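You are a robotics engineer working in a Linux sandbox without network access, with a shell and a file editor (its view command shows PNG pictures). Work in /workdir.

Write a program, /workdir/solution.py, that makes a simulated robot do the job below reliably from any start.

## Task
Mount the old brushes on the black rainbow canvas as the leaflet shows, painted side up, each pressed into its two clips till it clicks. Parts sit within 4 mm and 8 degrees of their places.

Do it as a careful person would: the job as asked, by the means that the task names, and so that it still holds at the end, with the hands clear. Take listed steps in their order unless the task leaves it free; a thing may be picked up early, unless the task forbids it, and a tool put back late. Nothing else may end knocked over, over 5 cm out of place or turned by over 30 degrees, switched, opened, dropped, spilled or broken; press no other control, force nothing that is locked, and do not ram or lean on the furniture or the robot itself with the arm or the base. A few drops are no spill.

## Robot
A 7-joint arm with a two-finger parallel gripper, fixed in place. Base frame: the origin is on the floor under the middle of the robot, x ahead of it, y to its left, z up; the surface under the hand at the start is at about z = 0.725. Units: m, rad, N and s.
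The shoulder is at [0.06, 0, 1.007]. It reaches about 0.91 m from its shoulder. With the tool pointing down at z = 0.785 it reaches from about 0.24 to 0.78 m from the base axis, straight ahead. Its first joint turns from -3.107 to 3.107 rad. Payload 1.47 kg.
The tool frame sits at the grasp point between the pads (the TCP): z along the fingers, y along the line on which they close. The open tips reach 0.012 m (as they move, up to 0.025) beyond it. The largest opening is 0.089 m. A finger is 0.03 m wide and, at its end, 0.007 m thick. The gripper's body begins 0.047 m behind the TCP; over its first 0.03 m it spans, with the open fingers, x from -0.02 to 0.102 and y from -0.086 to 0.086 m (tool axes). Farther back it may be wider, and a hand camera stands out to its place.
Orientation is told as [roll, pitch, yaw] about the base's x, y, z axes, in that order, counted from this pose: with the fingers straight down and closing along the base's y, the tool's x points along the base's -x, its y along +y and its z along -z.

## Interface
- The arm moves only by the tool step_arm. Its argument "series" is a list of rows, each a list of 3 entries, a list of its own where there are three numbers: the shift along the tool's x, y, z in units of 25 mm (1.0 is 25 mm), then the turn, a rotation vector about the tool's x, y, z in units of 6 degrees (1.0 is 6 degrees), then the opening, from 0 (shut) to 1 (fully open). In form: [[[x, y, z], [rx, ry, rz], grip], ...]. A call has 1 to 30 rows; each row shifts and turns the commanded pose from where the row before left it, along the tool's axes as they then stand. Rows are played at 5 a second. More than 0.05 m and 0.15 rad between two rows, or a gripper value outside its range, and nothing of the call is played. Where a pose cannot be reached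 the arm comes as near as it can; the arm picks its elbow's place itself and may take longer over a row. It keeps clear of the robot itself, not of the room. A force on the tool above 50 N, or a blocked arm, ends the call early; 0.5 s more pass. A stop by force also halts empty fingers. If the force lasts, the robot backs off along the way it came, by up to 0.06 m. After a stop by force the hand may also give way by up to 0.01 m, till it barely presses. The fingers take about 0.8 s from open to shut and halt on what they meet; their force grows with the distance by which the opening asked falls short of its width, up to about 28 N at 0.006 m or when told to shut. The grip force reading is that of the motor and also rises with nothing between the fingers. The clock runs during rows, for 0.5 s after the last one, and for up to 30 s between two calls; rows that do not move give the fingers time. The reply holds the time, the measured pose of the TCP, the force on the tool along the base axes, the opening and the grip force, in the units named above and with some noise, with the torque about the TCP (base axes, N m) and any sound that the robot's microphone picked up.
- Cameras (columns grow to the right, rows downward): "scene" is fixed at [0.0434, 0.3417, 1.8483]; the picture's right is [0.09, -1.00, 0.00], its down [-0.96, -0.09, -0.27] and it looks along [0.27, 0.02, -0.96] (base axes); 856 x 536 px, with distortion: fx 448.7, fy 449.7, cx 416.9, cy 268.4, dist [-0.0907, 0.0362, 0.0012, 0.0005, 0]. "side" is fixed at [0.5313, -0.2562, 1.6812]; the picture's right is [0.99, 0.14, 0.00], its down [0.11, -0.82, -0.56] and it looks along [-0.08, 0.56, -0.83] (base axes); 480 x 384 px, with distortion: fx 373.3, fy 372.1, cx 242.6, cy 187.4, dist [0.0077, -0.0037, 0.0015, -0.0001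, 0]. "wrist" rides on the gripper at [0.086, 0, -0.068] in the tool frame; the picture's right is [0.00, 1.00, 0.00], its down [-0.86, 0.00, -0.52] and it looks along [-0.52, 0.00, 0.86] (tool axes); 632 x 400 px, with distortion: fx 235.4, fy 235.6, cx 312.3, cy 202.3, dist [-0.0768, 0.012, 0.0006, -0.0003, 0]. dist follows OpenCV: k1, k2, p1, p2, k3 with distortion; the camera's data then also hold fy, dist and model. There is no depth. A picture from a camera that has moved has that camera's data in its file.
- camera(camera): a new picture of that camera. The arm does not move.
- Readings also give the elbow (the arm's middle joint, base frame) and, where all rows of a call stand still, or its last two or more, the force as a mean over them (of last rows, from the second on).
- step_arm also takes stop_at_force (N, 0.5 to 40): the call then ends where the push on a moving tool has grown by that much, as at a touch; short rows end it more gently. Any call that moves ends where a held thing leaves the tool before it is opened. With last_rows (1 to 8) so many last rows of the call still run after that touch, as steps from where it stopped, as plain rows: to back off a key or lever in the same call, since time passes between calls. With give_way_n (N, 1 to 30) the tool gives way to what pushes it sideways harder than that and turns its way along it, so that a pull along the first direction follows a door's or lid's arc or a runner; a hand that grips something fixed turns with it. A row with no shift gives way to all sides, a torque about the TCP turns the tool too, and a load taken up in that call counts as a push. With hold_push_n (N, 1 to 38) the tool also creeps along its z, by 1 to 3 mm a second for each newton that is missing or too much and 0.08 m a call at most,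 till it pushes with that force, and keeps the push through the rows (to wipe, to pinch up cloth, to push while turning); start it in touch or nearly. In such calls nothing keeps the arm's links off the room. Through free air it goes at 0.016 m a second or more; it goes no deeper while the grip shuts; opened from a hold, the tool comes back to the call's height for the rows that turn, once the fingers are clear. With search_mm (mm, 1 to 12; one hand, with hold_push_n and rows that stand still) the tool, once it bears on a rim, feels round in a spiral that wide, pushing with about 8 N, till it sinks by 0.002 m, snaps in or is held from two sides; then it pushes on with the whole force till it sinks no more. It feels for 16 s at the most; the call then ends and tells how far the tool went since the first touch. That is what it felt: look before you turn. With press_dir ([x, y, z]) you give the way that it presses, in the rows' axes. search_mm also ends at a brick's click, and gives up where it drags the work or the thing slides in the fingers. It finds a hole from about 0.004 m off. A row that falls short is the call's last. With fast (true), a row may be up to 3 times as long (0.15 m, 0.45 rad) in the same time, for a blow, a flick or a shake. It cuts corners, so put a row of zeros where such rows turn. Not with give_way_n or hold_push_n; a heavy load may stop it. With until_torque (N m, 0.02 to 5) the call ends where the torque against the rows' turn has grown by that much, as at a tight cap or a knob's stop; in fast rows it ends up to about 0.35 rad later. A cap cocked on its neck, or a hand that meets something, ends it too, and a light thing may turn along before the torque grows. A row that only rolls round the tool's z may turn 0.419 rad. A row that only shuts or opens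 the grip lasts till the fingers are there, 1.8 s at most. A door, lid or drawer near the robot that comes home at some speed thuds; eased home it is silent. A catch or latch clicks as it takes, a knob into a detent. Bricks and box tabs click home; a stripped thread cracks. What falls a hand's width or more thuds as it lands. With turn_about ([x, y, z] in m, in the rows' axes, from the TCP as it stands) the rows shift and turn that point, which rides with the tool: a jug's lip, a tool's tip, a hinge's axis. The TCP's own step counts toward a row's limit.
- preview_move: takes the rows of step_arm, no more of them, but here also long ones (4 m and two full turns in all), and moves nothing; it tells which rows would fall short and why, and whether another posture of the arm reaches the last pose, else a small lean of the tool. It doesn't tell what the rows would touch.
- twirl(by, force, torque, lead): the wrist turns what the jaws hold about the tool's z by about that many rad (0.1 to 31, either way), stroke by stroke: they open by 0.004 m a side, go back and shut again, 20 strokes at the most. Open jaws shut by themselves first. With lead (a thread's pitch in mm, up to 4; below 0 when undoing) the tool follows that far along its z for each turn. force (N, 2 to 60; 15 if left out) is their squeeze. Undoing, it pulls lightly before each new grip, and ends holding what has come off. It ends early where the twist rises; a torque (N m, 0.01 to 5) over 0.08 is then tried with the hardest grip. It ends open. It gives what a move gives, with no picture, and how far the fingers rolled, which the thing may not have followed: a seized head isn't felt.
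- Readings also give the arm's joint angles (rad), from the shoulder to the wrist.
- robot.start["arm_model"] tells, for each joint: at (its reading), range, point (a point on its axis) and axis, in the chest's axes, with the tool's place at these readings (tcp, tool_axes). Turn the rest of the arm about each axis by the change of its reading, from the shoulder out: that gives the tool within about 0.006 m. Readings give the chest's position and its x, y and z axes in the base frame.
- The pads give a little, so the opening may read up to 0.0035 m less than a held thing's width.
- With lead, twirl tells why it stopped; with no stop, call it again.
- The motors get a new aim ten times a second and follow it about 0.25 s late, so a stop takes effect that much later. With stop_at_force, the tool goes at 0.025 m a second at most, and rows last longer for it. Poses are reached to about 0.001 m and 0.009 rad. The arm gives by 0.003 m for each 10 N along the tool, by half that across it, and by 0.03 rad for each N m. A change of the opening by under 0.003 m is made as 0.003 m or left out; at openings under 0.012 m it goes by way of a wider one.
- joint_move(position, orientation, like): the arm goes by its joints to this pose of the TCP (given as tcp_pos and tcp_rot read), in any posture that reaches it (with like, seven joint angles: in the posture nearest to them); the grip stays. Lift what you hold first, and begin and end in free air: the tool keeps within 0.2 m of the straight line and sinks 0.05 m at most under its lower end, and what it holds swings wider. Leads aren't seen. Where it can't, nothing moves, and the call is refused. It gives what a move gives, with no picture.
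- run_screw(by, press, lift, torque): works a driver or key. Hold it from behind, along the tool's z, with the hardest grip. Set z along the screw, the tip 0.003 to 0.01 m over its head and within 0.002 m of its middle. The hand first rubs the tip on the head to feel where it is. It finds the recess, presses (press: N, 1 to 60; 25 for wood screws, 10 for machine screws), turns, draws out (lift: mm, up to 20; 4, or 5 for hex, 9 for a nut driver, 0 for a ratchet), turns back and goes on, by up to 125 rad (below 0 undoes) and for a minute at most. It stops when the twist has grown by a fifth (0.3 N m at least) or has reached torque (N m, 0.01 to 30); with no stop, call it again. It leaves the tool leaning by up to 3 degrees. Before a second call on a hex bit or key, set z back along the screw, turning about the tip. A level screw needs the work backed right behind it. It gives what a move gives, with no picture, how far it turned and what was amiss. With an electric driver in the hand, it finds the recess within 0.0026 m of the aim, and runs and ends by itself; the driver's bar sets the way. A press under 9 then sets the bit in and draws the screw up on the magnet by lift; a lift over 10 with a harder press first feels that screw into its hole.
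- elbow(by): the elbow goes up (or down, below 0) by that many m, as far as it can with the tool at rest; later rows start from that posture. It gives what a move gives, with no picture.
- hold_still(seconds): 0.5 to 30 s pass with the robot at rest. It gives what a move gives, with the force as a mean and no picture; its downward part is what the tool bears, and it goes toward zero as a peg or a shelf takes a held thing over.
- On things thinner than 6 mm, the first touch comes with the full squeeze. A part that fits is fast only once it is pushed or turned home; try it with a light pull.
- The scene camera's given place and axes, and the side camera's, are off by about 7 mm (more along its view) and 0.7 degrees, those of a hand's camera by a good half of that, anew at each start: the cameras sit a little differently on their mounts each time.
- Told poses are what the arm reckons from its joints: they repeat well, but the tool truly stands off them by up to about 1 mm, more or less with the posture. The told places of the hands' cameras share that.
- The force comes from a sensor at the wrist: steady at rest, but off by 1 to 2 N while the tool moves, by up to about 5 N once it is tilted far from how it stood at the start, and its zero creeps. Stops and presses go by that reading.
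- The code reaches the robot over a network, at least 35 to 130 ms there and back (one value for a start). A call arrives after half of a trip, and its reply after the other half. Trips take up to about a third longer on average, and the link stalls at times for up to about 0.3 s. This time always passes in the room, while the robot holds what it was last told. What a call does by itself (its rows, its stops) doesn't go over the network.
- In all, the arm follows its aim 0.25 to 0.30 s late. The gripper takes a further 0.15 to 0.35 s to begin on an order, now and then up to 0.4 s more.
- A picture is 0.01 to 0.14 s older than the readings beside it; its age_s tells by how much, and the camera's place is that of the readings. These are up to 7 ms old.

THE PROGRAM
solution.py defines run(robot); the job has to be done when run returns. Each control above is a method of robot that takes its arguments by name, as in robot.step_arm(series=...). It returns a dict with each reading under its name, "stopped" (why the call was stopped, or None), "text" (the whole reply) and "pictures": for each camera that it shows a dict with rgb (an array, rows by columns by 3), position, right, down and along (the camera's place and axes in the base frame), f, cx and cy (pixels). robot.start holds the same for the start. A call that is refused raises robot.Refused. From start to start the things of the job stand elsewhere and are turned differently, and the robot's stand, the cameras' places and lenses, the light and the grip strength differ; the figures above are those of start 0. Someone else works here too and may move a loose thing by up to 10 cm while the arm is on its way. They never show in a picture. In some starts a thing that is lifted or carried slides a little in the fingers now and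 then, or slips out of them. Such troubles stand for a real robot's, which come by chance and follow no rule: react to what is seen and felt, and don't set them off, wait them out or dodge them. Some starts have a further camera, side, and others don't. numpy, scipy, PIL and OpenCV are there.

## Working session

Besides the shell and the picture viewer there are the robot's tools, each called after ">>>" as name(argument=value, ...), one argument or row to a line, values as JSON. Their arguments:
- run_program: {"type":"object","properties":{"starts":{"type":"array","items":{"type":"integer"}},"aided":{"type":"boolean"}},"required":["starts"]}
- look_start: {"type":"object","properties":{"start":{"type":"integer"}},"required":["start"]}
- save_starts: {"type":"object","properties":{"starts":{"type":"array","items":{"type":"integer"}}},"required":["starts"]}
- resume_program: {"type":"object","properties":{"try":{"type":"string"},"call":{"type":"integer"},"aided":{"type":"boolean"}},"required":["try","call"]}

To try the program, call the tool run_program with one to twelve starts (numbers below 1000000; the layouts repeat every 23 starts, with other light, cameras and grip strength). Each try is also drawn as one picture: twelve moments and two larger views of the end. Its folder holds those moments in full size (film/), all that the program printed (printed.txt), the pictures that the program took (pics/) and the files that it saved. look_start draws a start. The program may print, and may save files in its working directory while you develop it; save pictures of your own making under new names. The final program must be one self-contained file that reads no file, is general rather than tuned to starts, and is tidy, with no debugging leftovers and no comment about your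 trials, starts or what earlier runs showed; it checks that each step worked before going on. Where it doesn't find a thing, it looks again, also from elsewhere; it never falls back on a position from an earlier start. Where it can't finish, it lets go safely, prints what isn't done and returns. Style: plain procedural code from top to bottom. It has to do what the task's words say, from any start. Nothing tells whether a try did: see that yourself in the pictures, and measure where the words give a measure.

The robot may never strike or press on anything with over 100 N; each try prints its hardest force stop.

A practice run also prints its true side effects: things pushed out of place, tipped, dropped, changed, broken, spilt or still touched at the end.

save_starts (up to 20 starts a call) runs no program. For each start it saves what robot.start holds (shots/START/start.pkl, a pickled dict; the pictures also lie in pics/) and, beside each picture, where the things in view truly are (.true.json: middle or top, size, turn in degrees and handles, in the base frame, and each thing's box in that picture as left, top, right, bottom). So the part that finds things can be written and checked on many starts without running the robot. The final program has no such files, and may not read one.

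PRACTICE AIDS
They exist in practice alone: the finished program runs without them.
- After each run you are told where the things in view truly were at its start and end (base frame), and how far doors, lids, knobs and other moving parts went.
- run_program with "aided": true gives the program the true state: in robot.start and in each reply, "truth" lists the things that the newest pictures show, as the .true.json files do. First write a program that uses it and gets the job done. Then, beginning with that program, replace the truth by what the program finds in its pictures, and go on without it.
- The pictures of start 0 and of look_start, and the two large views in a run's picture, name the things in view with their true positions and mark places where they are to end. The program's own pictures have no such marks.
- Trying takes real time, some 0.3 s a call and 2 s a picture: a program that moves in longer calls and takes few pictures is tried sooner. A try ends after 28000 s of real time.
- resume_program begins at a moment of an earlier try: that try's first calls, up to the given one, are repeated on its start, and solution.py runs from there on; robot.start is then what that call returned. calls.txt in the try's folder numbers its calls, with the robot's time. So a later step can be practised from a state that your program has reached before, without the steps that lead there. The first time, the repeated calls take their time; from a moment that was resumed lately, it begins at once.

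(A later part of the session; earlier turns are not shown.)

View /tmp/abc.png

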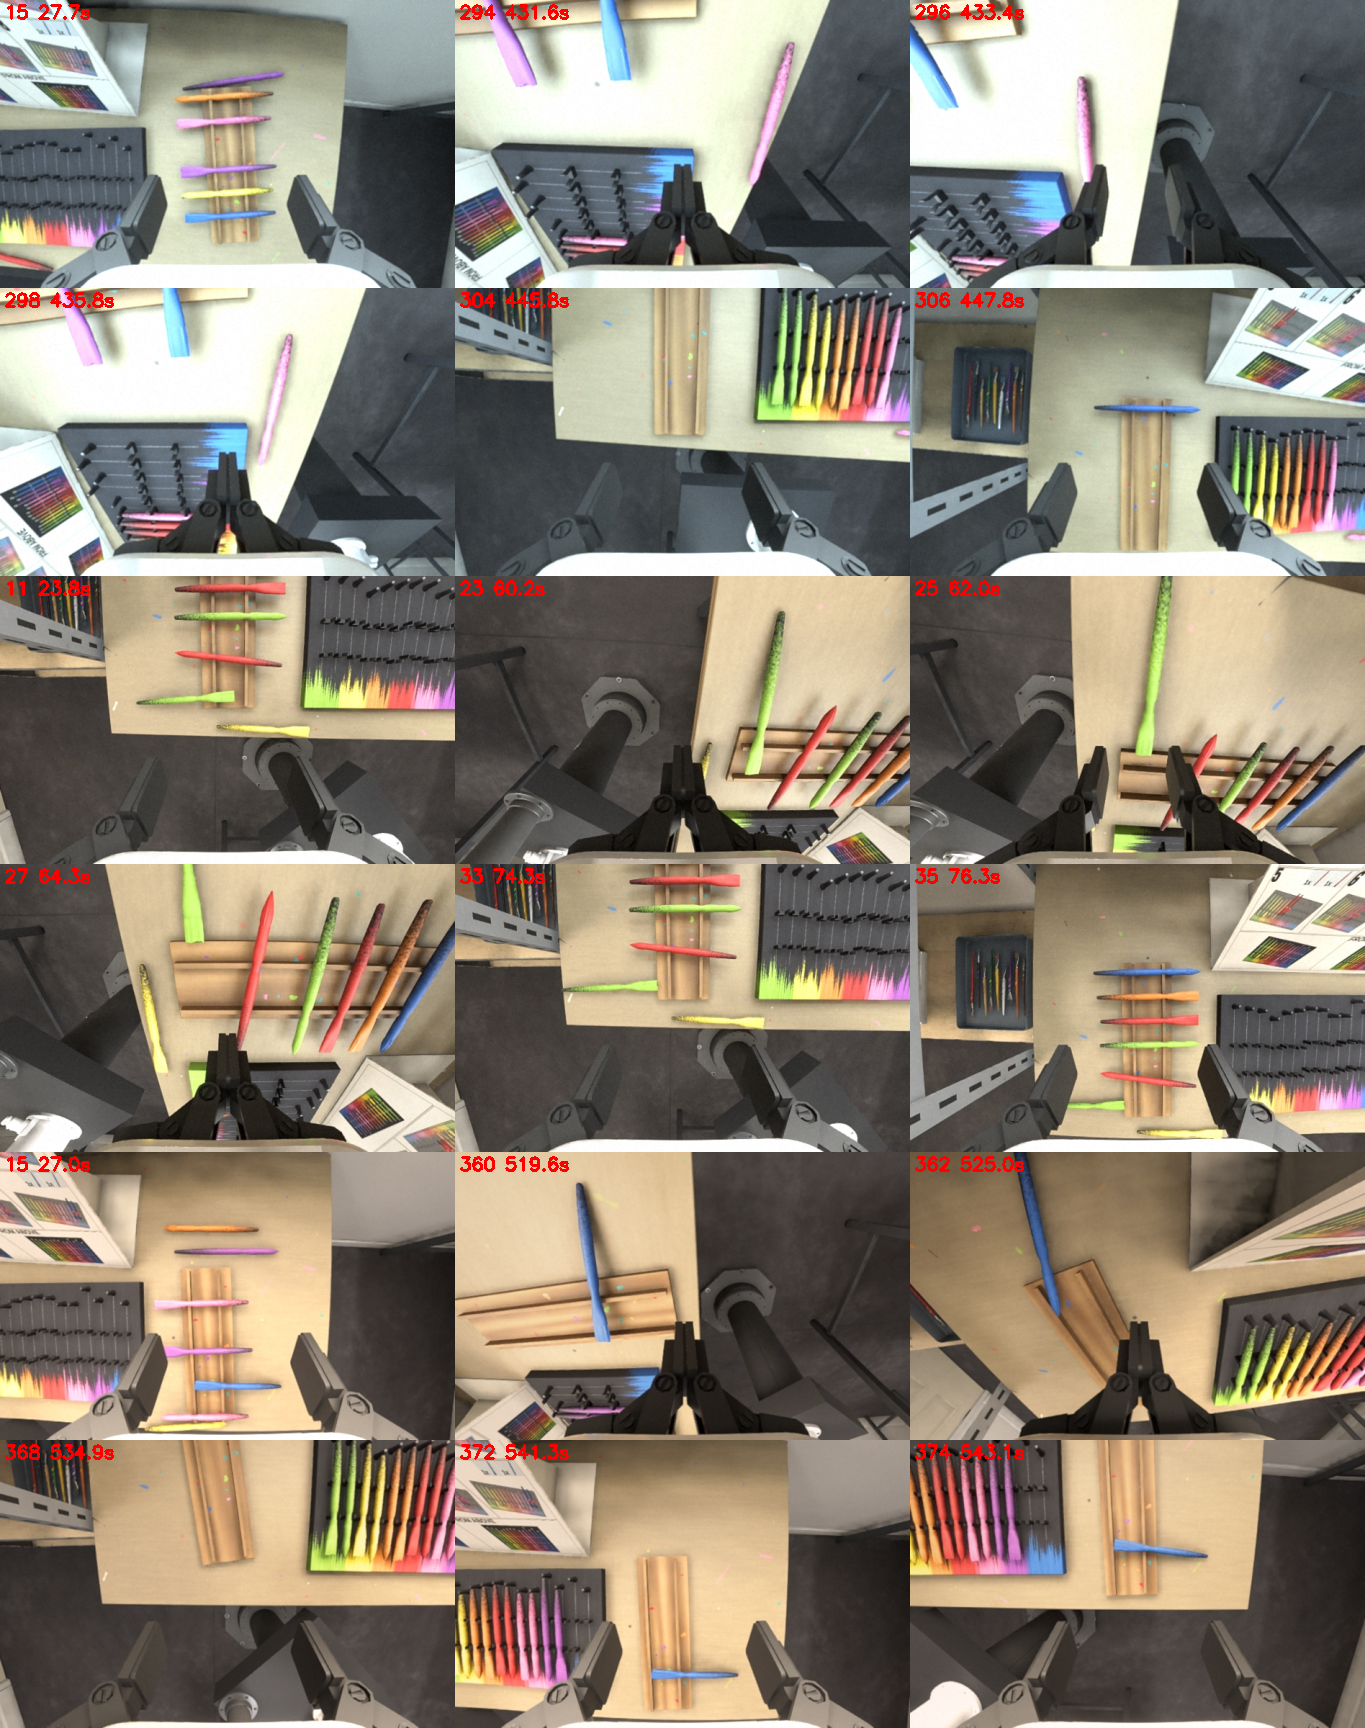

